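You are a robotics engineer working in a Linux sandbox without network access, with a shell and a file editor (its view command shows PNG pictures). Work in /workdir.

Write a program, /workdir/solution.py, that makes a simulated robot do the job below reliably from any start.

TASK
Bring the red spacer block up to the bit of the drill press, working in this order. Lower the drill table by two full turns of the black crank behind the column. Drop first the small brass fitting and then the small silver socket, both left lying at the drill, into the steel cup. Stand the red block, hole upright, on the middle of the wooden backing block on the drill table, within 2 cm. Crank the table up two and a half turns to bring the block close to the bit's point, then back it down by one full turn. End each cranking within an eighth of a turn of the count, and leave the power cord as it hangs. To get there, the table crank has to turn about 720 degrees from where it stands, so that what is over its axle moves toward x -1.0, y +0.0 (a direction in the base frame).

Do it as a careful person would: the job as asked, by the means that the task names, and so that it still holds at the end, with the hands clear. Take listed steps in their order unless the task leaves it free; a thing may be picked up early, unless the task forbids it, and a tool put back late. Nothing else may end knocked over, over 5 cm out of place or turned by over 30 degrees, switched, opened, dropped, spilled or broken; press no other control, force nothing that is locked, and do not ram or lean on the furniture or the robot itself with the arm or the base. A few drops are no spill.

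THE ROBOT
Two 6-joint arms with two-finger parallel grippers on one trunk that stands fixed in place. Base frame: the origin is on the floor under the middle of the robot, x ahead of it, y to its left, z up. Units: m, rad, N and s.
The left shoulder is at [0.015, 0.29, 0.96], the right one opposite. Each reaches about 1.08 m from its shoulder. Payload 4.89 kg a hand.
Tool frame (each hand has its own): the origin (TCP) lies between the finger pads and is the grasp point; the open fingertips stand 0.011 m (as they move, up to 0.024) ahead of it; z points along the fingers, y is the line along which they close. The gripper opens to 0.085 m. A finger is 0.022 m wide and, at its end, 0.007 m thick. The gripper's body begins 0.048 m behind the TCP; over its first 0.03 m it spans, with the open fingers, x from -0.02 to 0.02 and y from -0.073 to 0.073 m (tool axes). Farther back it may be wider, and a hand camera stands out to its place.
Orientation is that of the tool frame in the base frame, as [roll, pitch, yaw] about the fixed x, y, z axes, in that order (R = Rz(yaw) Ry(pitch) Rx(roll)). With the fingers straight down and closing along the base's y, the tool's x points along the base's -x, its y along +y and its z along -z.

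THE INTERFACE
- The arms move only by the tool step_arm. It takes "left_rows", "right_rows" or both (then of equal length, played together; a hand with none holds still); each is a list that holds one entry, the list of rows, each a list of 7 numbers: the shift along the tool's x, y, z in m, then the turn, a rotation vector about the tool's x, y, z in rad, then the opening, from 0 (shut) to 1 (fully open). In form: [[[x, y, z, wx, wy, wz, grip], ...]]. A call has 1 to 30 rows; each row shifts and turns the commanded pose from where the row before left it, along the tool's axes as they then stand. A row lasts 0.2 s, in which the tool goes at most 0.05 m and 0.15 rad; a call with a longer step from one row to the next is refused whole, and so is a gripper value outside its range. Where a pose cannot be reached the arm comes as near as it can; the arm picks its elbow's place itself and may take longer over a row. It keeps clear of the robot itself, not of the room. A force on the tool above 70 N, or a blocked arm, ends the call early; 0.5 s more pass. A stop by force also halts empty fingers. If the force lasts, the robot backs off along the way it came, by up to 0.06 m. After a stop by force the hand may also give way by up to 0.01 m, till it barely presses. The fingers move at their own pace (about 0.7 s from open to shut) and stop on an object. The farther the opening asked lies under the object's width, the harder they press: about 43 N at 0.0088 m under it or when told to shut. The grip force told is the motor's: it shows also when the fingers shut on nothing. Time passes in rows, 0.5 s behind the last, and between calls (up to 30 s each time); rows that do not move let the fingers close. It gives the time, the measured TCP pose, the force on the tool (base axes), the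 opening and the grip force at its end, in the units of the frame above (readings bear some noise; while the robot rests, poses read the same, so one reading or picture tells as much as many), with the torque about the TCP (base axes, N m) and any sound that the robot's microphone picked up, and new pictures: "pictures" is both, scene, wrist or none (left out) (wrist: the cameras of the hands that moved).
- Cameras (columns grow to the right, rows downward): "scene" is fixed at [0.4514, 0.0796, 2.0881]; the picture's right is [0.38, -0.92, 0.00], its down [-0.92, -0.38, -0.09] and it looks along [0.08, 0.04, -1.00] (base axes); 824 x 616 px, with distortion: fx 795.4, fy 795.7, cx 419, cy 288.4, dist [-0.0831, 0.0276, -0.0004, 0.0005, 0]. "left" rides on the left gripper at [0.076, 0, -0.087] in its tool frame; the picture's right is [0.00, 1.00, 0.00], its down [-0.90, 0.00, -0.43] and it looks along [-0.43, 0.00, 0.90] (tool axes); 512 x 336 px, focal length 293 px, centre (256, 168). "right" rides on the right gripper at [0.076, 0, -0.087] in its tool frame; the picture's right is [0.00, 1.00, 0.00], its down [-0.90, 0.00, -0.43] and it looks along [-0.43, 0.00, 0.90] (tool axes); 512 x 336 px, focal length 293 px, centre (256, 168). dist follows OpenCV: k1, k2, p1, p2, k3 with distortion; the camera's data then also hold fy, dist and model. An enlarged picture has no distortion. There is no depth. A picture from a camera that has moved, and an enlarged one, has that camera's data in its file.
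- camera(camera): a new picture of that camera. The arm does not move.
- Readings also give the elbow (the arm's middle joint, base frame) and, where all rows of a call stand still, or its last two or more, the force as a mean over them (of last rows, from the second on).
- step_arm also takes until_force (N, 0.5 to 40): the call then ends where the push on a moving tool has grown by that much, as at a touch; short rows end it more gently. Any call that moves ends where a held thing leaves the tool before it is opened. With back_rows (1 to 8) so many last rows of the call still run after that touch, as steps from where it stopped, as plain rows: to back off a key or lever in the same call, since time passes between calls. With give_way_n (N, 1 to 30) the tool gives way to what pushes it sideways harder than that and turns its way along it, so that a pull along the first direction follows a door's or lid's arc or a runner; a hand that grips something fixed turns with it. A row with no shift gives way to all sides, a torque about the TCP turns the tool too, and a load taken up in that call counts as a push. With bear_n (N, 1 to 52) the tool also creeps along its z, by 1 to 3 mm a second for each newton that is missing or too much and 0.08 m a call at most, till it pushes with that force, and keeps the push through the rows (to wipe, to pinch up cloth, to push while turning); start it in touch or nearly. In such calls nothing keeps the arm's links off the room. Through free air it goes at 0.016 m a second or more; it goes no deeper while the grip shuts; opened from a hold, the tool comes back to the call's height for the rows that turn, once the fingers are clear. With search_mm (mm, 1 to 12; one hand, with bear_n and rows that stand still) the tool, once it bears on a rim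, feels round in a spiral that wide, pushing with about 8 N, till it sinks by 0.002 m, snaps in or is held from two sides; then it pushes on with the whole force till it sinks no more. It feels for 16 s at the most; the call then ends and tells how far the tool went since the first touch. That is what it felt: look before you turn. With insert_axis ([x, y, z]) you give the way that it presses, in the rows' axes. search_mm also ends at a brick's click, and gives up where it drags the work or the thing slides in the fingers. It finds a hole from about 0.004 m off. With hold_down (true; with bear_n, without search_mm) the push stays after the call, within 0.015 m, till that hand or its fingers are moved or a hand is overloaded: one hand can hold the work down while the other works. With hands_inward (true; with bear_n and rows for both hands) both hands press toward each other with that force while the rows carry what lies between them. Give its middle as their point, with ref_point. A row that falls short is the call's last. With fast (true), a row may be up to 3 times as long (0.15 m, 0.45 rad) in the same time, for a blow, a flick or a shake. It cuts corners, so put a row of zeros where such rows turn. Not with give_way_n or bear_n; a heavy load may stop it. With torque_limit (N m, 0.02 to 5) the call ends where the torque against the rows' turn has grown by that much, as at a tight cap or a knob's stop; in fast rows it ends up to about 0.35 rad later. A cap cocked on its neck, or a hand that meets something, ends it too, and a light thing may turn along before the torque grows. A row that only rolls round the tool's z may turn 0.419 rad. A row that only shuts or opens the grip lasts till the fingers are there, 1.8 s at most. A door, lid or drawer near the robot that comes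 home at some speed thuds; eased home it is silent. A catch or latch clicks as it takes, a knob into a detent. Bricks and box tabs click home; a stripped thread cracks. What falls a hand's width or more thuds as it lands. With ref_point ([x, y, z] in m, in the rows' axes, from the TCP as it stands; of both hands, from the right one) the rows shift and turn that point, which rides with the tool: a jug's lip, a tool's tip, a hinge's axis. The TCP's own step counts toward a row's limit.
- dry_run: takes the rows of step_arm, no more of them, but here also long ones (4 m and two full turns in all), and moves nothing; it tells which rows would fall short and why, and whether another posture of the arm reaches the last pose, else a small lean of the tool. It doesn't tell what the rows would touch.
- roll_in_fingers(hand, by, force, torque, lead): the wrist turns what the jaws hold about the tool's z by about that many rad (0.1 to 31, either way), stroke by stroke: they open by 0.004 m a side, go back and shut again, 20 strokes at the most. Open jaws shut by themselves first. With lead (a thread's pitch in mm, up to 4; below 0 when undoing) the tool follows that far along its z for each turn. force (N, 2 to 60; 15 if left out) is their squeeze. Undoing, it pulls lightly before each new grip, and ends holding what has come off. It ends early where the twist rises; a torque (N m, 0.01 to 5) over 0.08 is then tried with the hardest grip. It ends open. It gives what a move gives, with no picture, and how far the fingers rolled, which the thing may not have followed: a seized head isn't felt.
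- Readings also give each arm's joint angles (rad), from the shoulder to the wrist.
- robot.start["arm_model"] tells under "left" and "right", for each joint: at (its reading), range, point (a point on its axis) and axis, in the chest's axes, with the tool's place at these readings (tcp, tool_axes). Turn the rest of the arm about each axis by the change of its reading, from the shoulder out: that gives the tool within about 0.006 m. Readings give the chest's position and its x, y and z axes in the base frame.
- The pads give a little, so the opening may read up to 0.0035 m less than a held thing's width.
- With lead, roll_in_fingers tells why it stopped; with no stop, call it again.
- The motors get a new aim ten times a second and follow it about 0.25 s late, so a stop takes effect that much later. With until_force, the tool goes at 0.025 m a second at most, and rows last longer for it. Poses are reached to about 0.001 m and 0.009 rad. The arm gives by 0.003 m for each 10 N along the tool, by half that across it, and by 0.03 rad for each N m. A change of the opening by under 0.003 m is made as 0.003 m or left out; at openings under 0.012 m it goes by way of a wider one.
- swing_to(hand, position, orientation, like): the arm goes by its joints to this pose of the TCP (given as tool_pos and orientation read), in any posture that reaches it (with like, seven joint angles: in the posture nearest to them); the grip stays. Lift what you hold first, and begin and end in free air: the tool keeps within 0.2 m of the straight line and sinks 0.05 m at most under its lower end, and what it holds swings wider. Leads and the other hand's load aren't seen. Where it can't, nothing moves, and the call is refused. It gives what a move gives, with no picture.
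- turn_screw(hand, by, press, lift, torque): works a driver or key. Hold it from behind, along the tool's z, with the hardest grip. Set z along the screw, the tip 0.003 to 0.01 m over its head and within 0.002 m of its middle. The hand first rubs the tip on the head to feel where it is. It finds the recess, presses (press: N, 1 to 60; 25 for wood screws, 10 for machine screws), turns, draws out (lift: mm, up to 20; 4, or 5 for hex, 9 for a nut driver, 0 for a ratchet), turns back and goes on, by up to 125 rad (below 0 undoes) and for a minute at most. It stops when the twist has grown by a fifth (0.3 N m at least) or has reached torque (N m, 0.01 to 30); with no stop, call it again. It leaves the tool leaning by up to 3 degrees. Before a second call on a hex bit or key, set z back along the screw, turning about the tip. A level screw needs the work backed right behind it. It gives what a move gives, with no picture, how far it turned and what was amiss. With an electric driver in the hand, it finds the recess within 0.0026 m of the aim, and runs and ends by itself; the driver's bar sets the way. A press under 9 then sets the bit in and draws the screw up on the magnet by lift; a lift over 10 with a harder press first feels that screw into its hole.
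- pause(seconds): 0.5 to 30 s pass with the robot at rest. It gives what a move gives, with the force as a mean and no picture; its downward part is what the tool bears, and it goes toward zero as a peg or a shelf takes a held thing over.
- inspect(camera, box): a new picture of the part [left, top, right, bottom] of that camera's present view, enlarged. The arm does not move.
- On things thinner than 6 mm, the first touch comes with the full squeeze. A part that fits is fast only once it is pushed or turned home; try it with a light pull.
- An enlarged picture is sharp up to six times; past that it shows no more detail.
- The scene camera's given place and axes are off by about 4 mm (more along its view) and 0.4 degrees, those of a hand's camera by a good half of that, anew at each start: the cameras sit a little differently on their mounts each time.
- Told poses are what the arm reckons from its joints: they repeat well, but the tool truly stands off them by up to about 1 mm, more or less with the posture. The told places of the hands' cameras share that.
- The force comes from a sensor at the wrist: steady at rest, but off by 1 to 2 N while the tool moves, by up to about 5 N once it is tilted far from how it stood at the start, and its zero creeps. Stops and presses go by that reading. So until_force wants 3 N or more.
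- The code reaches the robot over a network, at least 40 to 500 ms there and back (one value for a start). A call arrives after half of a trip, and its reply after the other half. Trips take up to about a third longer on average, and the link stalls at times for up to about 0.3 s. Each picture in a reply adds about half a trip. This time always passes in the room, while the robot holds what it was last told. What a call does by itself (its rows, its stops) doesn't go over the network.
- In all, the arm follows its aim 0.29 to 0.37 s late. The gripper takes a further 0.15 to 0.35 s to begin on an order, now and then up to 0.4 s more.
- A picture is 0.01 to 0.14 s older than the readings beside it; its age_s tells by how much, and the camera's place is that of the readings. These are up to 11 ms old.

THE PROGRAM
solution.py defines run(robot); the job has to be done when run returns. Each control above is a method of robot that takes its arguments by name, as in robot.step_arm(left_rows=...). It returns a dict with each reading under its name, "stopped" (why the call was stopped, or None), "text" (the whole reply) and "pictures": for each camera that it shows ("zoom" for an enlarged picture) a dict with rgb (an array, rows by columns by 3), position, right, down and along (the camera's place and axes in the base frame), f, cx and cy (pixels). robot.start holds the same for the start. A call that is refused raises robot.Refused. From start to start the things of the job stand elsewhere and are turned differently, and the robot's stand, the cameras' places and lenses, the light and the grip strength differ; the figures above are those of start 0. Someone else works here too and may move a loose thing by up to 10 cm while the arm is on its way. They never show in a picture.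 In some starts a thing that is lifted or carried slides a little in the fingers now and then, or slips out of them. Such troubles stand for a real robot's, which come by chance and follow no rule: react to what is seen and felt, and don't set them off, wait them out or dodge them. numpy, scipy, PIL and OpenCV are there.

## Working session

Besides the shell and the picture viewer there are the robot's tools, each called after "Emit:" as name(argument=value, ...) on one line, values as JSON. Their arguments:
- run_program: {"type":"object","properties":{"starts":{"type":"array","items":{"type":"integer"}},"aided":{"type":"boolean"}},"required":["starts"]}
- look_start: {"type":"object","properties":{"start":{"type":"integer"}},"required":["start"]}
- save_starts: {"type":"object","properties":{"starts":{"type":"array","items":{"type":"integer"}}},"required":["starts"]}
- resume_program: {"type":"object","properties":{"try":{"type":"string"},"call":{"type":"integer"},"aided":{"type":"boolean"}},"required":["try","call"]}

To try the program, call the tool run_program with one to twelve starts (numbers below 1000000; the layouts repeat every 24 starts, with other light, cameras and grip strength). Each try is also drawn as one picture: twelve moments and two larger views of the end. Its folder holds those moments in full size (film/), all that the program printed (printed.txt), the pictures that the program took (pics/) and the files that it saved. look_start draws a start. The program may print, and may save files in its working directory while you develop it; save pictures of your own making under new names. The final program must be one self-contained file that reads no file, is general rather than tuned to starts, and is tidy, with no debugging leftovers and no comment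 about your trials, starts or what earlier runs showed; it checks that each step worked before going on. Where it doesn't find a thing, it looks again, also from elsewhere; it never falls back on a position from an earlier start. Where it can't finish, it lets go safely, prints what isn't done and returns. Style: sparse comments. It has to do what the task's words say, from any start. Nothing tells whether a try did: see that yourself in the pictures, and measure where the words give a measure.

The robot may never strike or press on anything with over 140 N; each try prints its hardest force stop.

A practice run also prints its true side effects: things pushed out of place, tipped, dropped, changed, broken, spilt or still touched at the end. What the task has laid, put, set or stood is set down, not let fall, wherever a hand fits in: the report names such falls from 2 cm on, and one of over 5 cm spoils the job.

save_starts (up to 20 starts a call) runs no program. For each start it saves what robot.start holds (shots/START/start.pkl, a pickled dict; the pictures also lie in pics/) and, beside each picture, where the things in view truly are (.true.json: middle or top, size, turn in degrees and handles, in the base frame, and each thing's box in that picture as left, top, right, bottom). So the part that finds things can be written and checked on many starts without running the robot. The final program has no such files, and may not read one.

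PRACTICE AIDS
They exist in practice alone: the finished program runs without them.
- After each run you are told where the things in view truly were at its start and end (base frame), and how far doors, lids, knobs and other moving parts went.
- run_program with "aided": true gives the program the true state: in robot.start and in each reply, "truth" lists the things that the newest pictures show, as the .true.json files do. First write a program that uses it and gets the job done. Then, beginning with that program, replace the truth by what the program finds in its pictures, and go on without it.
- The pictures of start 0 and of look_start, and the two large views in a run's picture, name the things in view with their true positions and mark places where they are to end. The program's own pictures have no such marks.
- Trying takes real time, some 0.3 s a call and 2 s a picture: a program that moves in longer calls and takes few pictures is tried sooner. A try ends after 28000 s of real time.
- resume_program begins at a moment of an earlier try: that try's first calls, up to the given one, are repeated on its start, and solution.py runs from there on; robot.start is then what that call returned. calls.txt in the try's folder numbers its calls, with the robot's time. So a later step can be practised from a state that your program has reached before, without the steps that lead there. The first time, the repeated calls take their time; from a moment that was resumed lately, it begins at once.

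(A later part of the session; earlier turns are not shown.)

View /workdir/dev/m0.png

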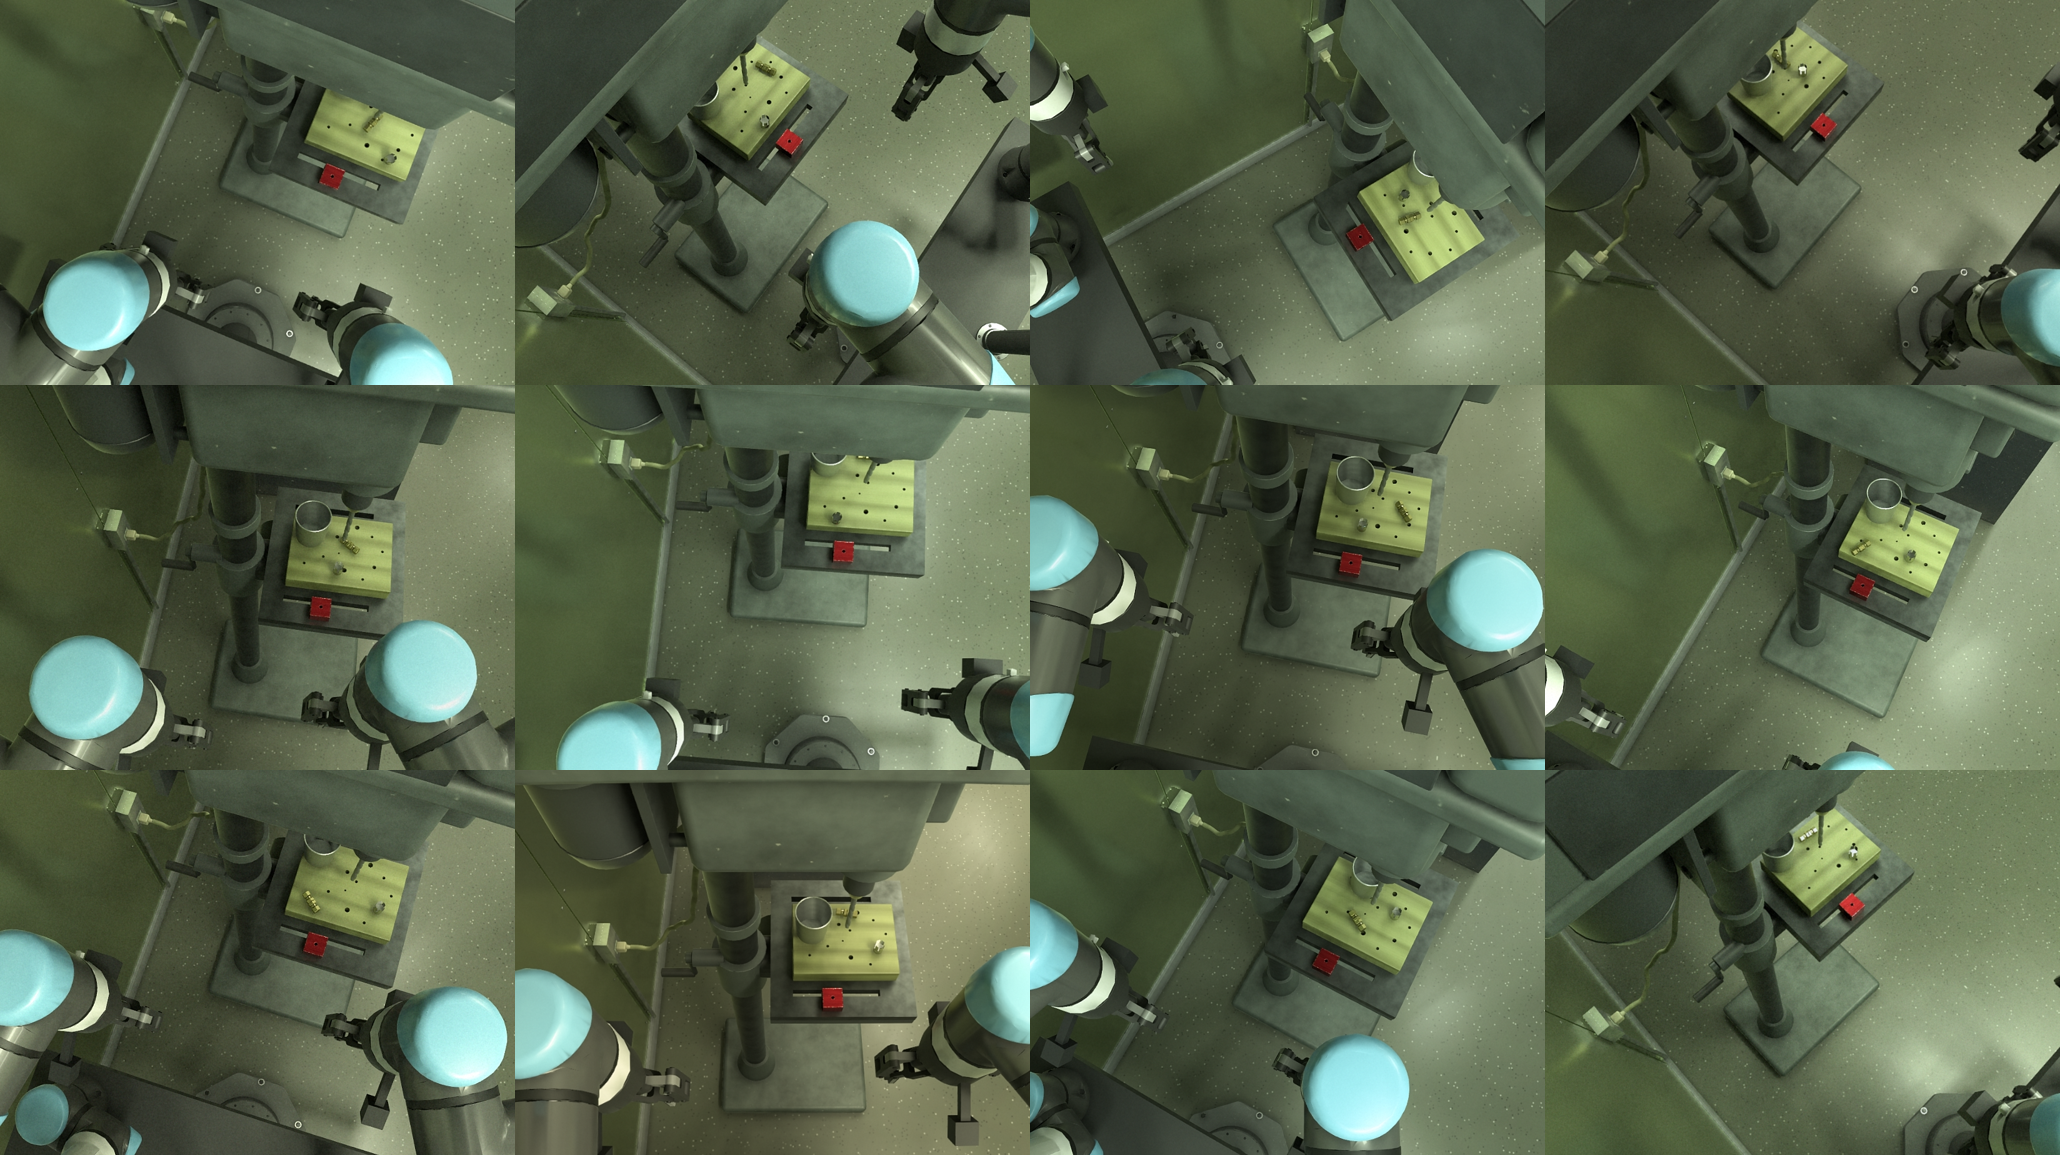

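View /workdir/dev/m1.png

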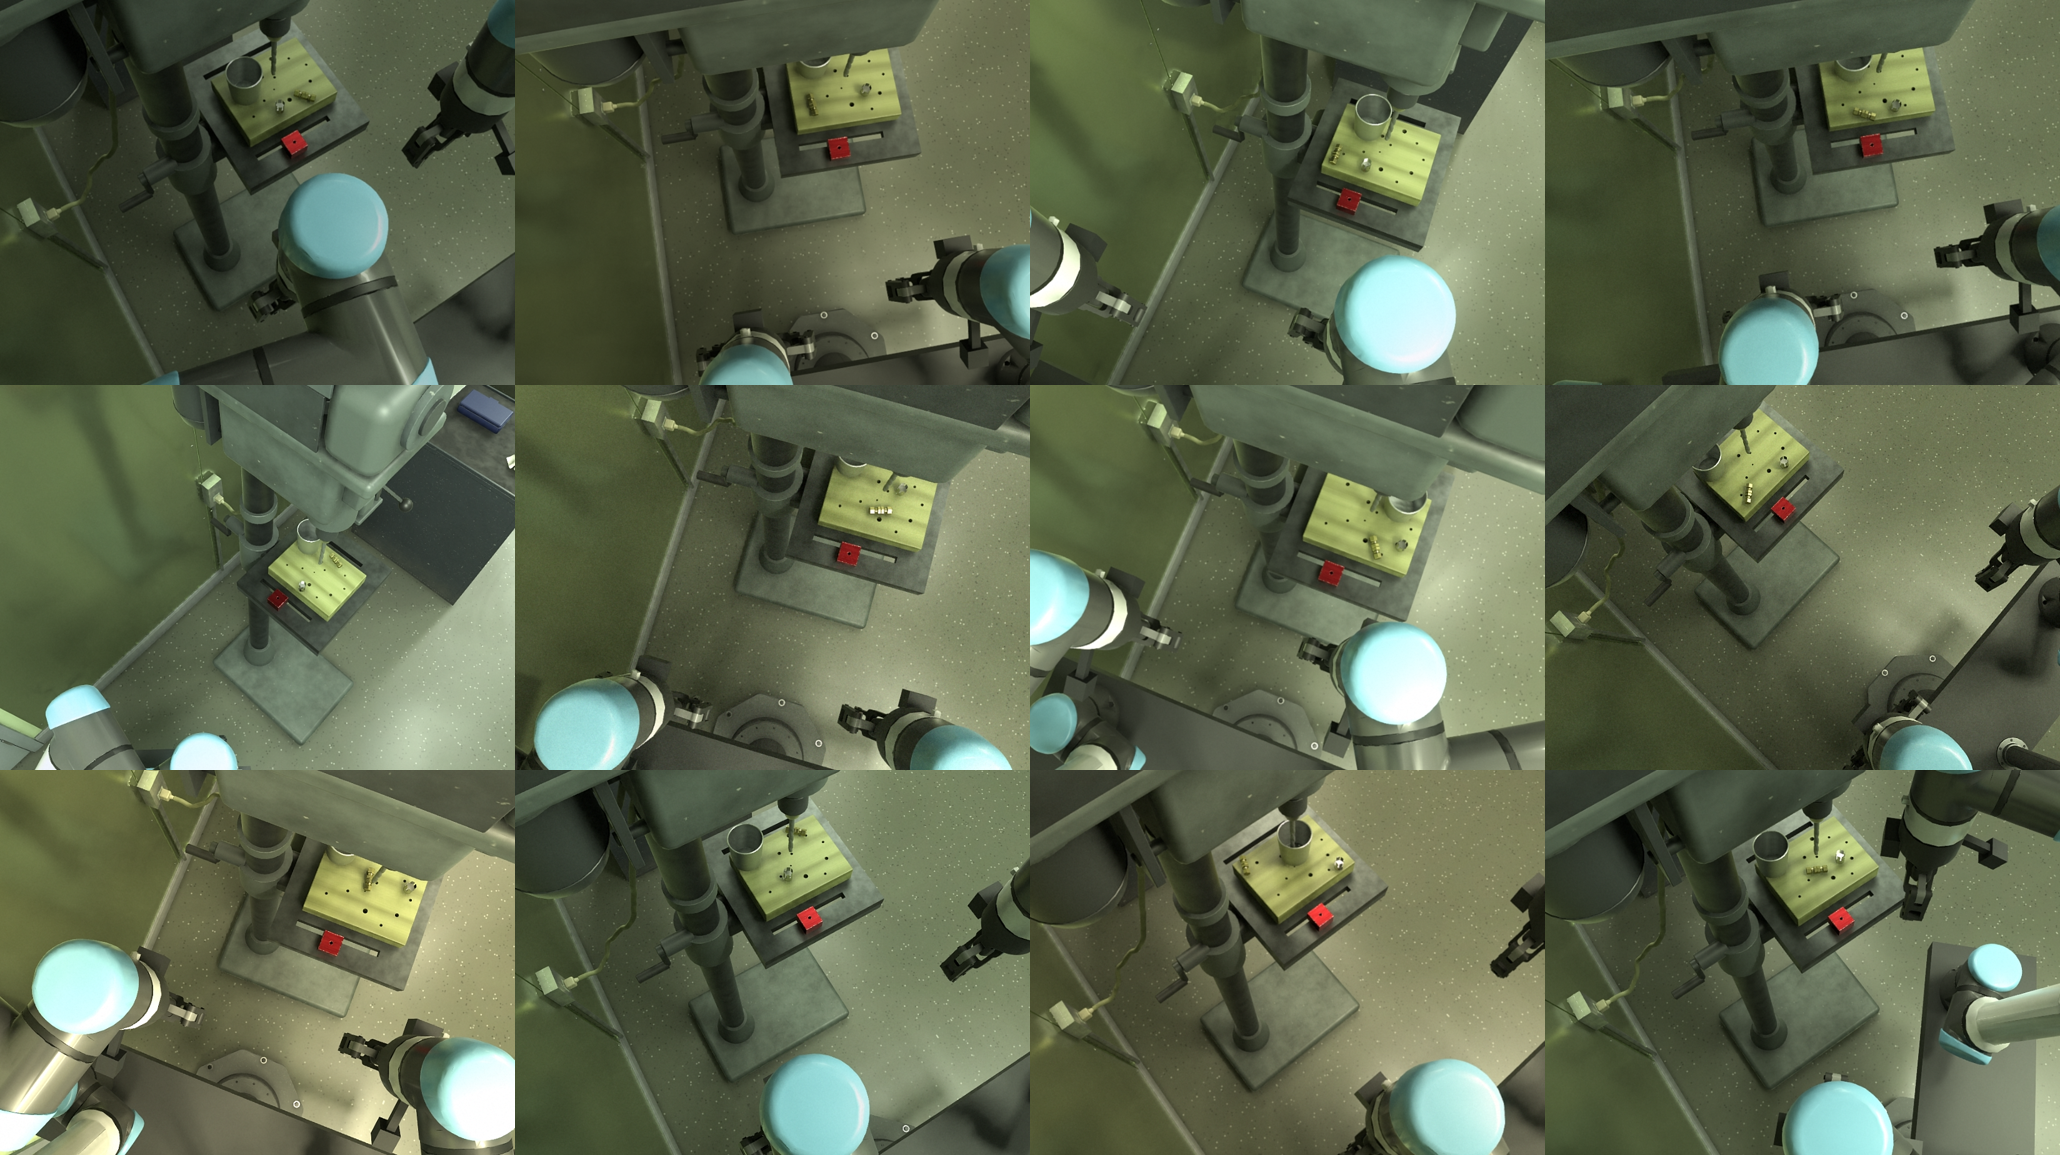

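View /workdir/shots/16/pics/000_scene.png

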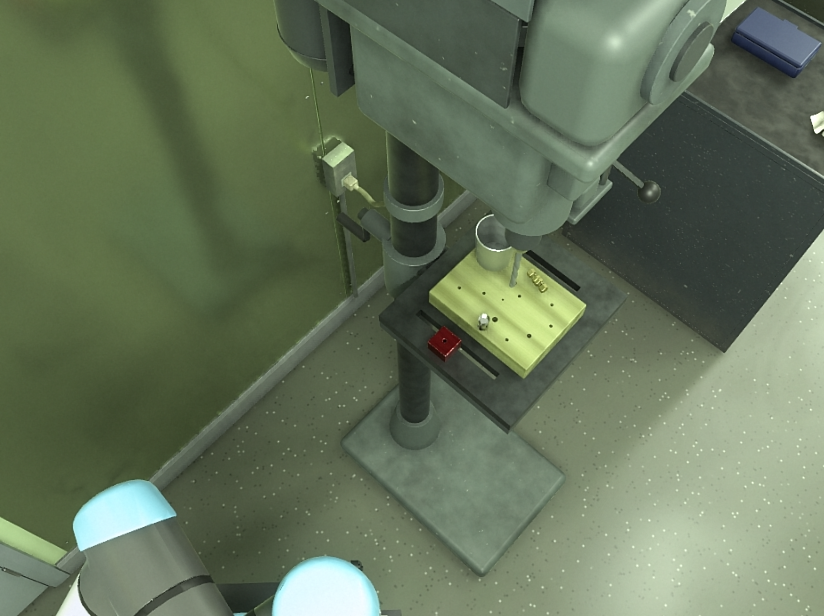

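View /workdir/shots/23/pics/000_scene.png

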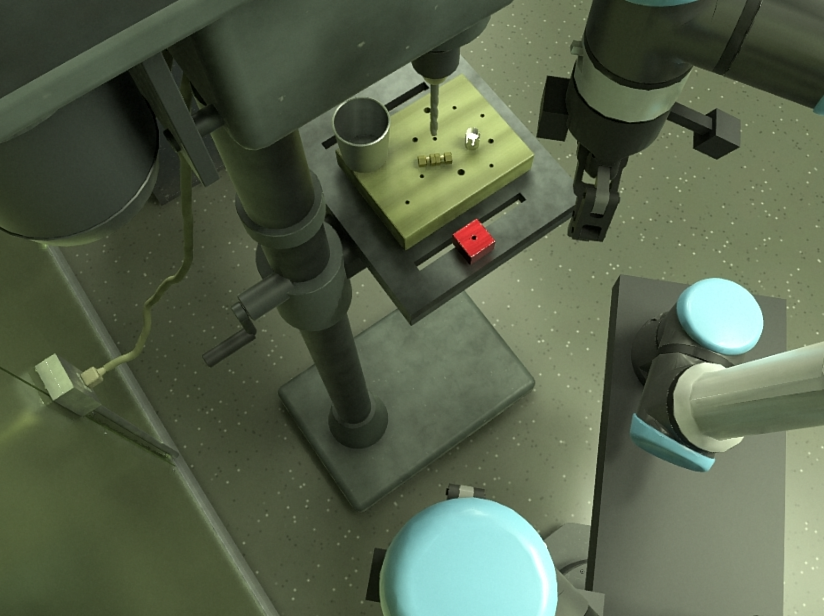

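View /workdir/shots/22/pics/000_scene.png

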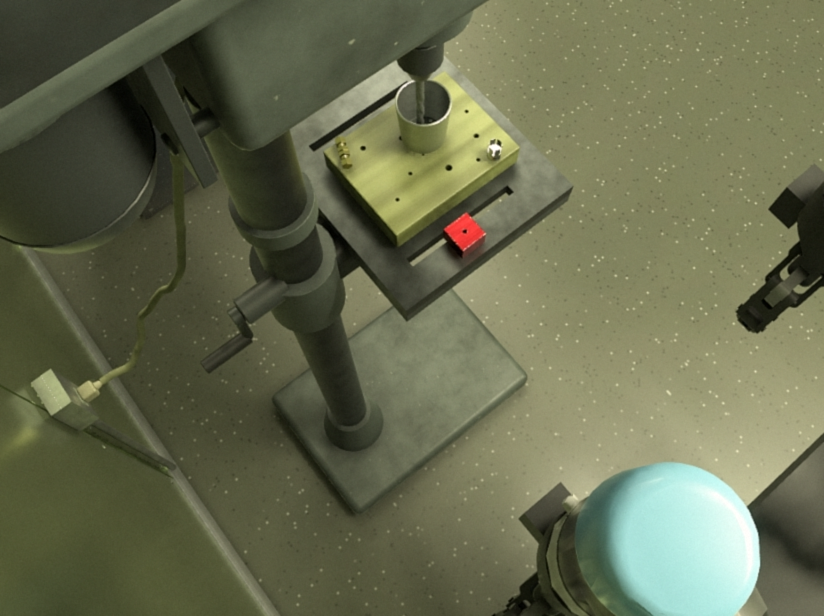

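```bash
cd /workdir; python3 -c "
import pickle
for i in (16,23,4):
    s=pickle.load(open(f'shots/{i}/start.pkl','rb'))
    print(s['text']); print(s['arm_model'])
"
```

```text
clock: 0.0
left_tool_pos: [0.2622, 0.395, 1.3984]
left_orientation: [-3.141, 0.002, -3.141]
left_contact_force: [0.0, 0.0, 0.0]
left_ft_torque: [0.0, 0.0, 0.0]
left_width: 0.0852
left_gripper_force: 0.1
left_joint angles: [-0.597, -0.478, 0.0, 1.166, 0.689, 1.569, -0.595]
left_elbow: [-0.0978, 0.3039, 1.337]
right_tool_pos: [0.3868, 0.021, 1.3978]
right_orientation: [3.14, 0.0, -3.14]
right_contact_force: [0.0, 0.0, 0.0]
right_ft_torque: [0.0, 0.0, 0.0]
right_width: 0.0852
right_gripper_force: 0.1
right_joint angles: [0.686, 0.405, 0.0, 0.337, 0.742, 1.569, 0.684]
right_elbow: [0.1849, -0.309, 1.3511]
chest position: [-0.0001, 0.0001, 0.9601]
chest axes: [[1.0, 0.0, 0.0], [0.0, 1.0, 0.0], [0.0, 0.0, 1.0]]
{'left': {'at': [-0.59603, -0.47892, 0.0, 1.16658, 0.68906, 1.56975, -0.59586], 'range': [[-2.96706, 2.96706], [-1.65806, 1.95477], [0.0, 0.0], [0.03491, 2.86234], [-1.15192, 4.76475], [-2.96706, 2.96706], [-3.05433, 3.05433]], 'point': [[0.06, 0.42, 0.0], [0.1375, 0.3058, 0.0], [0.1375, 0.3058, 0.0], [-0.0981, 0.3043, 0.3772], [0.1078, 0.4439, 0.6801], [0.1791, 0.3388, 0.6801], [0.262, 0.395, 0.5802]], 'axis': [[0.0, 0.0, -1.0], [-0.5614, 0.8275, 0.0], [0.0, 0.0, 0.0], [-0.5614, 0.8275, 0.0], [0.5614, -0.8275, 0.0], [0.8275, 0.5614, 0.0014], [-0.0017, 0.0, 1.0]], 'slides': [False, False, False, False, False, False, False], 'tcp': [0.2622, 0.395, 0.4382], 'tool_axes': [[-1.0, -0.0003, -0.0017], [-0.0003, 1.0, 0.0], [0.0017, 0.0, -1.0]]}, 'right': {'at': [0.68539, 0.40439, 0.0, 0.33702, 0.74194, 1.56905, 0.68434], 'range': [[-2.96706, 2.96706], [-1.65806, 1.95477], [0.0, 0.0], [0.03491, 2.86234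], [-1.15192, 4.76475], [-2.96706, 2.96706], [-3.05433, 3.05433]], 'point': [[0.06, -0.42, 0.0], [-0.0273, -0.3132, 0.0], [-0.0273, -0.3132, 0.0], [0.185, -0.3087, 0.3907], [0.39, -0.1412, 0.6798], [0.3096, -0.0428, 0.6798], [0.387, 0.0206, 0.5799]], 'axis': [[0.0, 0.0, 1.0], [-0.633, 0.7742, 0.0], [0.0, 0.0, 0.0], [-0.633, 0.7742, 0.0], [0.633, -0.7742, 0.0], [-0.7742, -0.633, -0.0006], [-0.0007, 0.0017, -1.0]], 'slides': [False, False, False, False, False, False, False], 'tcp': [0.3869, 0.0209, 0.4378], 'tool_axes': [[-1.0, -0.0011, 0.0007], [-0.0011, 1.0, 0.0017], [-0.0007, 0.0017, -1.0]]}}
clock: 0.0
left_tool_pos: [0.388, -0.0008, 1.398]
left_orientation: [-3.141, 0.0, 3.14]
left_contact_force: [0.0, 0.0, 0.0]
left_ft_torque: [0.0, 0.0, 0.0]
left_width: 0.0851
left_gripper_force: 0.1
left_joint angles: [0.654, 0.34, 0.0, 0.438, 0.777, 1.571, 0.654]
left_elbow: [0.168, 0.328, 1.361]
right_tool_pos: [0.3206, -0.3494, 1.4318]
right_orientation: [-3.14, 0.002, 3.141]
right_contact_force: [0.0, 0.0, 0.0]
right_ft_torque: [0.0, 0.0, 0.0]
right_width: 0.0851
right_gripper_force: 0.0
right_joint angles: [-0.253, -0.269, 0.0, 0.953, 0.684, 1.573, -0.253]
right_elbow: [-0.0481, -0.385, 1.37]
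chest position: [-0.0, -0.0001, 0.9598]
chest axes: [[1.0, -0.0002, 0.0], [0.0002, 1.0, 0.0], [0.0, 0.0, 1.0]]
{'left': {'at': [0.65502, 0.33947, 0.0, 0.4379, 0.77754, 1.57062, 0.65415], 'range': [[-2.96706, 2.96706], [-1.65806, 1.95477], [0.0, 0.0], [0.03491, 2.86234], [-1.15192, 4.76475], [-2.96706, 2.96706], [-3.05433, 3.05433]], 'point': [[0.06, 0.42, 0.0], [-0.0241, 0.3106, 0.0], [-0.0241, 0.3106, 0.0], [0.168, 0.3282, 0.4007], [0.386, 0.1607, 0.6801], [0.3087, 0.06, 0.6801], [0.388, -0.0009, 0.5801]], 'axis': [[0.0, 0.0, -1.0], [0.6092, 0.793, 0.0], [0.0, 0.0, 0.0], [0.6092, 0.793, 0.0], [-0.6092, -0.793, 0.0], [0.793, -0.6092, 0.0001], [0.0001, 0.0002, 1.0]], 'slides': [False, False, False, False, False, False, False], 'tcp': [0.3879, -0.001, 0.4381], 'tool_axes': [[-1.0, 0.0009, 0.0001], [0.0009, 1.0, -0.0002], [-0.0001, -0.0002, -1.0]]}, 'right': {'at': [-0.2529, -0.26913, 0.0, 0.95243, 0.68487, 1.57184, -0.25272], 'range': [[-2.96706, 2.96706], [-1.65806, 1.95477], [0.0, 0.0], [0.03491, 2.86234], [-1.15192, 4.76475], [-2.96706, 2.96706], [-3.05433, 3.05433]], 'point': [[0.06, -0.42, 0.0], [0.0945, -0.2864, 0.0], [0.0945, -0.2864, 0.0], [-0.0476, -0.3849, 0.4097], [0.192, -0.4469, 0.7137], [0.2237, -0.3239, 0.7137], [0.3207, -0.3491, 0.6139]], 'axis': [[0.0, 0.0, 1.0], [0.2503, 0.9682, 0.0], [0.0, 0.0, 0.0], [0.2503, 0.9682, 0.0], [-0.2503, -0.9682, 0.0], [-0.9682, 0.2503, -0.0016], [0.0013, -0.0014, -1.0]], 'slides': [False, False, False, False, False, False, False], 'tcp': [0.3209, -0.3493, 0.4718], 'tool_axes': [[-1.0, 0.0002, -0.0013], [0.0002, 1.0, -0.0014], [0.0013, -0.0014, -1.0]]}}
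clock: 0.0
left_tool_pos: [0.3363, 0.1933, 1.398]
left_orientation: [3.141, 0.0, -3.142]
left_contact_force: [0.0, 0.0, 0.0]
left_ft_torque: [0.0, 0.0, 0.0]
left_width: 0.0853
left_gripper_force: 0.0
left_joint angles: [0.302, -0.148, 0.0, 0.995, 0.846, 1.571, 0.302]
left_elbow: [-0.0021, 0.432, 1.3801]
right_tool_pos: [0.384, -0.0541, 1.398]
right_orientation: [3.141, 0.0, -3.141]
right_contact_force: [0.0, 0.0, 0.0]
right_ft_torque: [0.0, 0.0, 0.0]
right_width: 0.0853
right_gripper_force: 0.0
right_joint angles: [0.569, 0.187, 0.0, 0.649, 0.836, 1.571, 0.569]
right_elbow: [0.123, -0.372, 1.3779]
chest position: [0.0, -0.0, 0.9601]
chest axes: [[1.0, 0.0, 0.0], [0.0, 1.0, 0.0], [0.0, 0.0, 1.0]]
{'left': {'at': [0.30247, -0.14748, 0.0, 0.99414, 0.84718, 1.57097, 0.30247], 'range': [[-2.96706, 2.96706], [-1.65806, 1.95477], [0.0, 0.0], [0.03491, 2.86234], [-1.15192, 4.76475], [-2.96706, 2.96706], [-3.05433, 3.05433]], 'point': [[0.06, 0.42, 0.0], [0.0189, 0.2883, 0.0], [0.0189, 0.2883, 0.0], [-0.0017, 0.4319, 0.4204], [0.2786, 0.3444, 0.6801], [0.2408, 0.2232, 0.6801], [0.3363, 0.1934, 0.5801]], 'axis': [[0.0, 0.0, -1.0], [0.2979, 0.9546, 0.0], [0.0, 0.0, 0.0], [0.2979, 0.9546, 0.0], [-0.2979, -0.9546, 0.0], [0.9546, -0.2979, 0.0004], [-0.0004, 0.0, 1.0]], 'slides': [False, False, False, False, False, False, False], 'tcp': [0.3363, 0.1934, 0.4381], 'tool_axes': [[-1.0, 0.0001, -0.0004], [0.0001, 1.0, 0.0], [0.0004, 0.0, -1.0]]}, 'right': {'at': [0.56828, 0.18727, 0.0, 0.64979, 0.83636, 1.5708, 0.56828], 'range': [[-2.96706, 2.96706], [-1.65806, 1.95477], [0.0, 0.0], [0.03491, 2.86234], [-1.15192, 4.76475], [-2.96706, 2.96706], [-3.05433, 3.05433]], 'point': [[0.06, -0.42, 0.0], [-0.0143, -0.3037, 0.0], [-0.0143, -0.3037, 0.0], [0.1229, -0.3715, 0.4176], [0.3683, -0.2149,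 0.6801], [0.2999, -0.1078, 0.6801], [0.3842, -0.0541, 0.5801]], 'axis': [[0.0, 0.0, 1.0], [-0.5381, 0.8429, 0.0], [0.0, 0.0, 0.0], [-0.5381, 0.8429, 0.0], [0.5381, -0.8429, 0.0], [-0.8429, -0.5381, 0.0005], [-0.0004, -0.0002, -1.0]], 'slides': [False, False, False, False, False, False, False], 'tcp': [0.3841, -0.0541, 0.438], 'tool_axes': [[-1.0, 0.0001, 0.0004], [0.0001, 1.0, -0.0002], [-0.0004, -0.0002, -1.0]]}}
```

```bash
cd /workdir; cat > dev/kin.py <<'E'
import numpy as np
from scipy.spatial.transform import Rotation as Rot
def rotv(v): return Rot.from_rotvec(v).as_matrix()
class Kin:
    def __init__(s, m, chest=(0,0,0.96)):
        k=[0,1,3,4,5,6]
        s.at=np.array(m['at'])[k]; s.rng=np.array(m['range'])[k]
        s.pt=np.array(m['point'])[k]+chest; s.ax=np.array(m['axis'])[k]; s.ax/=np.linalg.norm(s.ax,axis=1)[:,None]
        s.p=np.array(m['tcp'])+chest; s.R=np.array(m['tool_axes']).T
    def fk(s,q):
        R=np.eye(3); t=np.zeros(3); P=[];A=[]
        for i in range(6):
            P.append(R@s.pt[i]+t); A.append(R@s.ax[i])
            Q=rotv(s.ax[i]*(q[i]-s.at[i])); t=t+R@(s.pt[i]-Q@s.pt[i]); R=R@Q
        return R@s.p+t, R@s.R, np.array(P), np.array(A)
    def ik(s,p,R,q,n=60):
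        q=np.array(q,float)
        for _ in range(n):
            p0,R0,P,A=s.fk(q)
            e=np.r_[p-p0,Rot.from_matrix(R@R0.T).as_rotvec()]
            if np.abs(e).max()<1e-5: return q,True
            J=np.r_[np.cross(A,p0-P).T,A.T]
            d=J.T@np.linalg.solve(J@J.T+1e-4*np.eye(6),e)
            q+=d*min(1,0.3/np.abs(d).max())
        return q,False
E
python3 - <<'E'
import sys; sys.path.insert(0,'dev')
from kin import *
import pickle
np.set_printoptions(precision=4,suppress=True)
for i in (0,16):
  s=pickle.load(open(f'shots/{i}/start.pkl','rb'))
  for h in ('left','right'):
    K=Kin(s['arm_model'][h]); p,R,P,A=K.fk(np.zeros(6)); print(h,p,'\n',R,'\n',np.c_[P,A])
E
python3 -c "
from PIL import Image
a=Image.open('shots/23/pics/000_scene.png').crop((500,0,824,280)).resize((972,840),Image.LANCZOS)
b=Image.open('shots/1/pics/000_scene.png').crop((560,0,824,230)).resize((964,840),Image.LANCZOS)
W=Image.new('RGB',(1936,840));W.paste(a,(0,0));W.paste(b,(972,0));W=W.point(lambda v:255*(v/255)**0.6);W.save('dev/v.png')
"
```

```text
left [0.1601 0.044  1.777 ] 
 [[-1.      0.     -0.0001]
 [ 0.0001 -0.     -1.    ]
 [-0.     -1.      0.    ]] 
 [[ 0.06    0.42    0.96    0.      0.     -1.    ]
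 [ 0.06    0.2821  0.96    0.0001  1.      0.    ]
 [ 0.0601  0.413   1.385   0.0001  1.      0.    ]
 [ 0.0601  0.413   1.777  -0.0001 -1.      0.    ]
 [ 0.06    0.2859  1.777   1.     -0.0001 -0.    ]
 [ 0.16    0.186   1.7769  0.0001  1.     -0.    ]]
right [ 0.16  -0.044  1.777] 
 [[-1.      0.0001  0.0001]
 [ 0.0001  0.      1.    ]
 [ 0.0001  1.     -0.    ]] 
 [[ 0.06   -0.42    0.96    0.      0.      1.    ]
 [ 0.06   -0.282   0.96    0.      1.      0.    ]
 [ 0.0599 -0.413   1.385   0.      1.     -0.    ]
 [ 0.06   -0.4129  1.777  -0.     -1.      0.    ]
 [ 0.06   -0.2861  1.777  -1.      0.0001  0.    ]
 [ 0.16   -0.186   1.7771  0.0001  1.     -0.    ]]
left [0.16   0.0439 1.7769] 
 [[-1.     -0.0001  0.0001]
 [-0.0001  0.0001 -1.    ]
 [ 0.0001 -1.     -0.0001]] 
 [[ 0.06    0.42    0.96    0.      0.     -1.    ]
 [ 0.06    0.282   0.96   -0.0001  1.      0.    ]
 [ 0.0601  0.413   1.385  -0.0001  1.      0.    ]
 [ 0.06    0.4129  1.777   0.0001 -1.     -0.    ]
 [ 0.06    0.2859  1.777   1.      0.0001  0.    ]
 [ 0.1601  0.1859  1.7769 -0.0001  1.      0.0001]]
right [ 0.16   -0.0439  1.777 ] 
 [[-1.     -0.0001 -0.0001]
 [-0.0001 -0.      1.    ]
 [-0.0001  1.      0.    ]] 
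 [[ 0.06   -0.42    0.96    0.      0.      1.    ]
 [ 0.06   -0.2821  0.96   -0.      1.      0.    ]
 [ 0.06   -0.413   1.385  -0.      1.     -0.    ]
 [ 0.06   -0.413   1.777   0.     -1.      0.    ]
 [ 0.0601 -0.286   1.777  -1.     -0.     -0.0001]
 [ 0.16   -0.186   1.7769 -0.0001  1.      0.    ]]
```

View /workdir/dev/v.png

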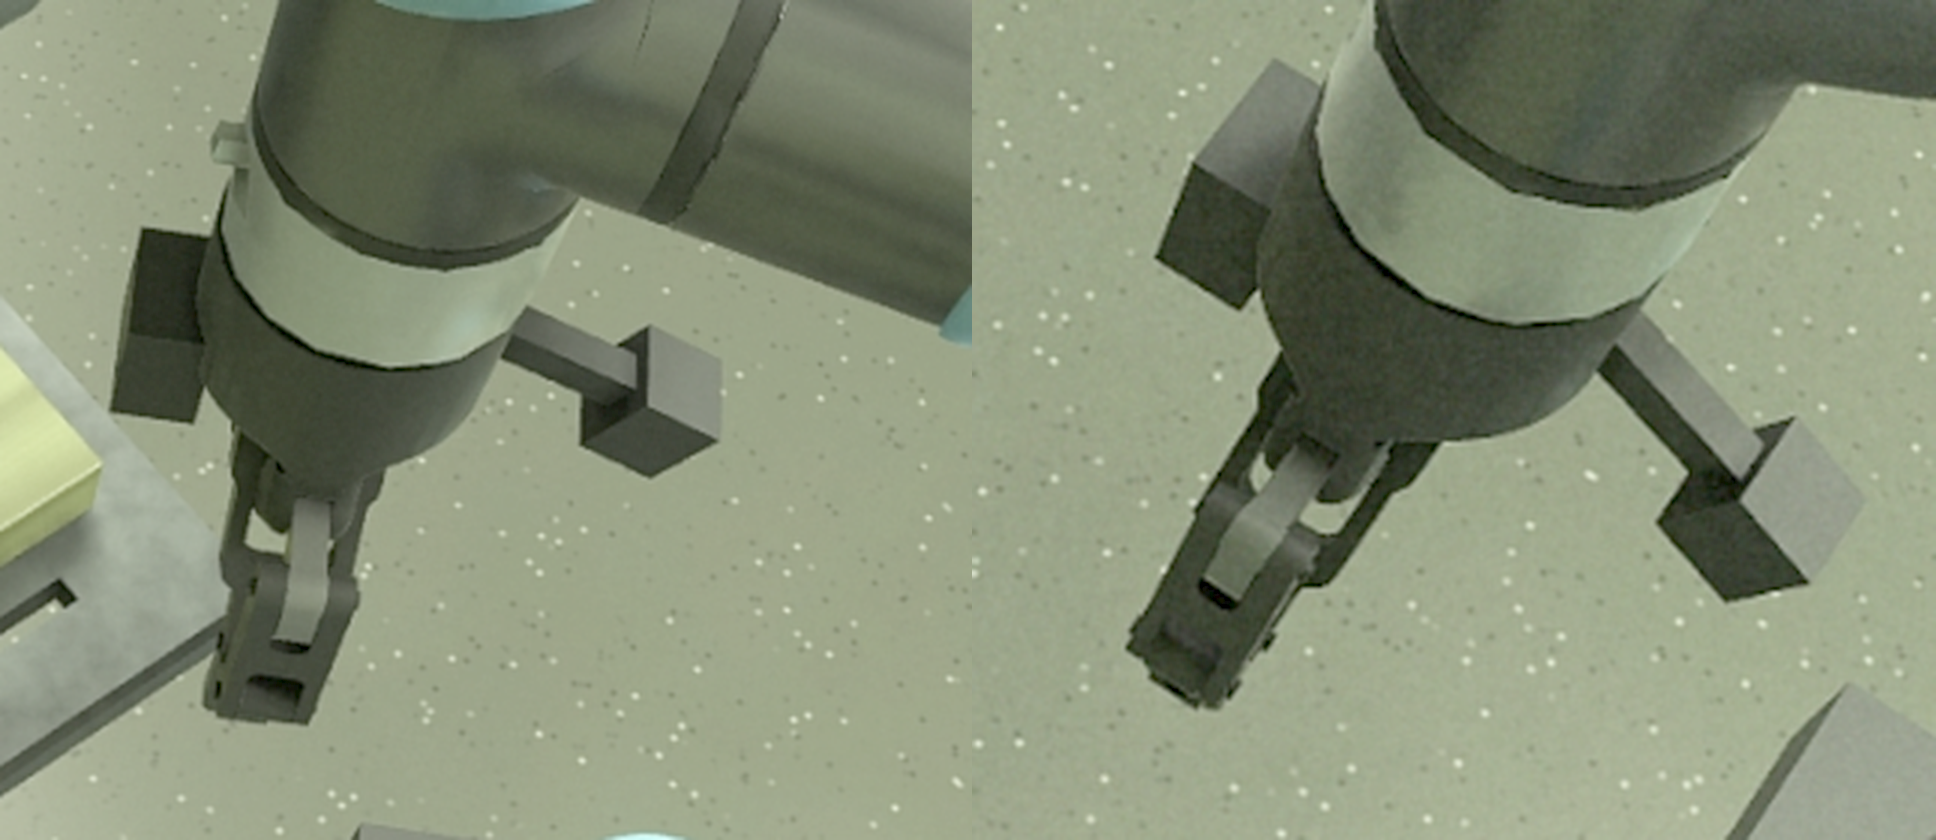

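```bash
cd /workdir; cat > dev/core0.py <<'E'
import numpy as np, pickle
from scipy.spatial.transform import Rotation as Rot
np.set_printoptions(precision=4,suppress=True,linewidth=160)
def rotv(v): return Rot.from_rotvec(v).as_matrix()
def unit(v): v=np.asarray(v,float); return v/np.linalg.norm(v)
def pose(r,h): return np.array(r[h+'_tool_pos']), Rot.from_euler('xyz',r[h+'_orientation']).as_matrix()
def frame(z,x):
    z=unit(z); x=unit(np.array(x,float)-z*np.dot(x,z)); return np.c_[x,np.cross(z,x),z]
CAMP=np.array([0.076,0,-0.087]); CAMR=np.array([[0,1,0],[-0.9035,0,-0.4286],[-0.4286,0,0.9035]]).T
def campose(c,t,down):
    z=unit(np.array(t)-c); d=unit(np.array(down,float)-z*np.dot(down,z)); C=np.c_[np.cross(d,z),d,z]
    R=C@CAMR.T; R=Rot.from_matrix(R).as_matrix(); return np.array(c)-R@CAMP,R
class Hand:
    def __init__(s,robot,h):
        s.robot=robot; s.h=h; s.r=robot.start; s.p,s.R=pose(s.r,h); s.g=1.0
    def rows(s,poses,step=0.04,turn=0.12):
        out=[]; p,R=s.p,s.R
        for P,Q in poses:
            w=Rot.from_matrix(R.T@Q).as_rotvec(); n=max(1,int(np.ceil(max(np.linalg.norm(P-p)/step,np.linalg.norm(w)/turn))))
            d=(P-p)/n
            for i in range(n):
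                out.append([*(R.T@d),*(w/n),s.g]); R=R@rotv(w/n)
            p,R=P,Q
        s.p,s.R=p,R
        return [[float(v) for v in r] for r in out]
    def go(s,poses,step=0.04,turn=0.12,pictures=None,**kw):
        rows=s.rows(poses,step,turn)
        for i in range(0,len(rows),30):
            k=dict(kw)
            if pictures and i+30>=len(rows): k['pictures']=pictures
            s.r=s.robot.step_arm(**{s.h+'_rows':[rows[i:i+30]]},**k)
            if s.r['stopped']: print('STOP',s.r['stopped']); break
        p,R=pose(s.r,s.h)
        print(s.h,'at',p,'err',p-s.p,np.linalg.norm(Rot.from_matrix(R.T@s.R).as_rotvec()).round(3),'q',s.r[s.h+'_joint angles'],'F',s.r[s.h+'_contact_force'],'t',s.r['clock'])
        return s.r
E
cat > dev/survey.py <<'E'
def run(robot):
    L=Hand(robot,'left'); R=Hand(robot,'right')
    O=np.array([0.87,-0.04,0])
    up=[0,0,1]
    r=R.go([campose(O+[-0.45,-0.1,1.25],O+[0,0.05,1.25],up)],pictures='wrist'); print(r['text'])
    R.go([campose(O+[-0.45,-0.1,1.45],O+[0,0.05,1.5],up)],pictures='wrist')
    R.go([campose(O+[-0.38,-0.35,1.35],O+[0,0.0,1.4],up)],pictures='wrist')
    R.go([campose(O+[-0.15,-0.48,1.25],O+[0,0.0,1.33],up)],pictures='wrist')
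    R.go([campose(O+[-0.15,-0.48,1.25],O+[0.3,-0.2,1.2],up)],pictures='wrist')
    R.go([campose(O+[-0.38,-0.35,1.25],O+[0,0.0,1.25],up)],pictures='wrist')
    L.go([campose(O+[-0.45,0.3,1.25],O+[0,0.3,1.25],up)],pictures='wrist')
    L.go([campose(O+[-0.45,0.3,1.45],O+[0,0.3,1.5],up)],pictures='wrist')
    L.go([campose(O+[-0.35,0.36,1.07],O+[0,0.36,1.07],up)],pictures='both')
    robot.inspect(camera='left',box=[156,80,356,260])
    L.go([campose(O+[-0.38,0.15,1.15],O+[0,0.15,1.15],up)],pictures='wrist')
E
cat dev/core0.py dev/survey.py > solution.py
```

```text
(no output)
```

Emit:
run_program(starts=[7], aided=true)

```text
start 7: the program ran to its end; ended at 25 s after 11 calls; force stops 0; side effects: none; picture: runs/003_start7/film.png
truly, at the start (base frame, m): table crank middle [0.854, 0.305, 1.013], turned to -0.0 degrees (shut -2160.0, open 720.0); brass union middle [0.812, 0.025, 1.138], turned 152.0 degrees; oil cup middle [0.911, 0.025, 1.169], turned 59.0 degrees; socket middle [0.836, -0.075, 1.145], turned 11.0 degrees; spacer block middle [0.745, -0.011, 1.106], turned 90.0 degrees; wooden backing block middle [0.87, -0.04, 1.112], turned 90.0 degrees
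truly, at the end (base frame, m): table crank middle [0.854, 0.305, 1.013], turned to -0.0 degrees (shut -2160.0, open 720.0); brass union middle [0.812, 0.025, 1.138], turned 152.0 degrees; oil cup middle [0.911, 0.025, 1.169], turned 59.0 degrees; socket middle [0.836, -0.075, 1.145], turned 11.0 degrees; spacer block middle [0.745, -0.011, 1.106], turned 90.0 degrees; wooden backing block middle [0.87, -0.04, 1.112], turned 90.0 degrees; drill table middle [0.88, 0.062, 1.041], slid to -0.0 (shut -0.09, open 0.03); drill chuck middle [0.874, -0.041, 1.331], turned to 0.0 degrees (shut 0.0, open 360.0); drill quill middle [0.888, -0.048, 1.441], slid to -0.0 (shut 0.0, open 0.09)
truly, parts that move: table crank turns from -2160 (shut) to 720 (open) degrees: -0 at the start, -0 to -0 on the way, -0 at the end; drill chuck turns from 0 (shut) to 360 (open) degrees: 0 at the start, 0 to 0 on the way, 0 at the end; drill quill slides from 0 (shut) to 90 (open) mm: -0 at the start, -0 to -0 on the way, -0 at the end; drill press switch turns from -12 (shut) to 12 (open) degrees: -12 at the start, -12 to -12 on the way, -12 at the end; drill table slides from -90 (shut) to 30 (open) mm: -0 at the start, -0 to -0 on the way, -0 at the end
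right at [ 0.526  -0.105   1.2808] err [ 0.0005 -0.0002 -0.0006] 0.001 q [0.375, -0.229, 0.0, 2.004, 2.902, 1.618, 0.023] F [0.7, 1.4, -0.7] t 2.8
clock: 2.8
left_tool_pos: [0.3121, 0.2306, 1.3985]
left_orientation: [3.142, 0.0, 3.141]
left_contact_force: [0.2, 0.1, -0.2]
left_ft_torque: [-0.02, 0.03, 0.0]
left_width: 0.0853
left_gripper_force: 0.1
left_joint angles: [0.206, -0.241, 0.0, 1.059, 0.82, 1.571, 0.206]
left_elbow: [-0.04, 0.434, 1.3729]
right_tool_pos: [0.526, -0.105, 1.2808]
right_orientation: [3.142, 1.128, -2.819]
right_contact_force: [0.7, 1.4, -0.7]
right_ft_torque: [-0.07, -0.1, -0.19]
right_width: 0.0853
right_gripper_force: 0.1
right_joint angles: [0.375, -0.229, 0.0, 2.004, 2.902, 1.618, 0.023]
right_elbow: [-0.032, -0.4491, 1.374]
right joints allow a turn about the tool's z of: [2.967, -2.967]
chest position: [0.0001, -0.0001, 0.9596]
chest axes: [[1.0, 0.0, -0.0001], [0.0, 1.0, 0.0], [0.0001, 0.0, 1.0]]
right at [ 0.5218 -0.1061  1.4927] err [ 0.     -0.     -0.0002] 0.006 q [0.379, -0.222, 0.0, 1.52, 2.525, 1.625, 0.017] F [0.2, 1.0, -0.9] t 4.8
right at [ 0.5691 -0.3162  1.3928] err [-0.0001  0.0009  0.0009] 0.003 q [-0.546, -0.358, 0.0, 1.785, 2.084, 0.442, -0.869] F [0.7, 1.5, -0.7] t 6.7
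right at [ 0.7508 -0.4196  1.2985] err [-0.0005  0.0003  0.    ] 0.003 q [-0.546, 0.452, 0.0, 0.892, 0.66, 0.372, -2.29] F [2.0, 1.1, -0.4] t 9.5
right at [ 0.8169 -0.459   1.2705] err [ 0.0004  0.001  -0.0003] 0.006 q [-0.478, 0.283, 0.0, 1.386, 2.37, 0.738, -0.717] F [-0.2, 1.3, -0.2] t 12.5
right at [ 0.5719 -0.3145  1.2814] err [0.0001 0.0002 0.    ] 0.001 q [-0.51, -0.354, 0.0, 1.997, 2.224, 0.539, -0.918] F [1.2, 1.4, 0.0] t 15.1
left at [0.5315 0.2609 1.2817] err [0.0003 0.0009 0.0003] 0.002 q [0.098, -0.396, 0.0, 2.114, 2.843, 1.66, 0.04] F [-1.5, 0.9, -0.5] t 17.9
left at [0.5272 0.2608 1.4932] err [ 0.0002  0.0008 -0.0003] 0.004 q [0.105, -0.365, 0.0, 1.621, 2.491, 1.67, 0.031] F [-2.4, 1.2, -0.9] t 19.9
left at [0.6306 0.3204 1.1008] err [-0.0006  0.0004 -0.0006] 0.002 q [-0.099, 0.031, 0.0, 2.3, 3.457, 1.48, -0.044] F [-1.8, 1.2, -0.1] t 22.8
left at [0.6013 0.111  1.1812] err [ 0.0001  0.001  -0.0002] 0.002 q [0.459, 0.082, 0.0, 1.984, 3.149, 1.983, 0.209] F [-2.2, 1.2, -0.1] t 25.1
```

```bash
cd /workdir; ls runs/003_start7 runs/003_start7/pics runs/003_start7/film; cat runs/003_start7/calls.txt | cut -c1-200; cat > dev/mont.py <<'E'
import sys,glob
from PIL import Image,ImageDraw
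def mont(files,out,cols=3,size=(640,420),gamma=0.7):
    rows=(len(files)+cols-1)//cols
    W=Image.new('RGB',(cols*size[0],rows*size[1]))
    for i,f in enumerate(files):
        im=Image.open(f).convert('RGB'); s=min(size[0]/im.width,size[1]/im.height)
        im=im.resize((int(im.width*s),int(im.height*s)),Image.LANCZOS).point(lambda v:255*(v/255)**gamma)
        ImageDraw.Draw(im).text((3,3),'/'.join(f.split('/')[-3::2]),fill=(255,255,0))
        W.paste(im,(i%cols*size[0],i//cols*size[1]))
    W.save(out)
if __name__=='__main__':
    cols=int(sys.argv[1]); w=int(sys.argv[2])
    mont(sys.argv[3:],'/workdir/dev/v.png',cols,(w,int(w*0.66)))
E
python3 dev/mont.py 3 640 $(ls runs/003_start7/pics/*.png | grep -v 000_ | grep -v scene)
```

```text
runs/003_start7:
calls.txt
film
film.png
pics
printed.txt
solution.py

runs/003_start7/film:
00_0s.png
01_0s.png
02_7s.png
03_7s.png
04_13s.png
05_13s.png
06_18s.png
07_18s.png
08_23s.png
09_23s.png
10_25s.png
11_25s.png

runs/003_start7/pics:
000_left.json
000_left.png
000_right.json
000_right.png
000_scene.json
000_scene.png
001_right.json
001_right.png
002_right.json
002_right.png
003_right.json
003_right.png
005_right.json
005_right.png
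006_right.json
006_right.png
008_right.json
008_right.png
009_left.json
009_left.png
011_left.json
011_left.png
012_left.json
012_left.png
012_scene.json
012_scene.png
013_zoom.json
013_zoom.png
014_left.json
014_left.png
1 2.8 s step_arm
2 4.8 s step_arm
3 6.7 s step_arm
4 9.5 s step_arm
5 12.5 s step_arm
6 15.1 s step_arm
7 17.9 s step_arm
8 19.9 s step_arm
9 22.8 s step_arm
10 23.0 s inspect
11 25.1 s step_arm
```

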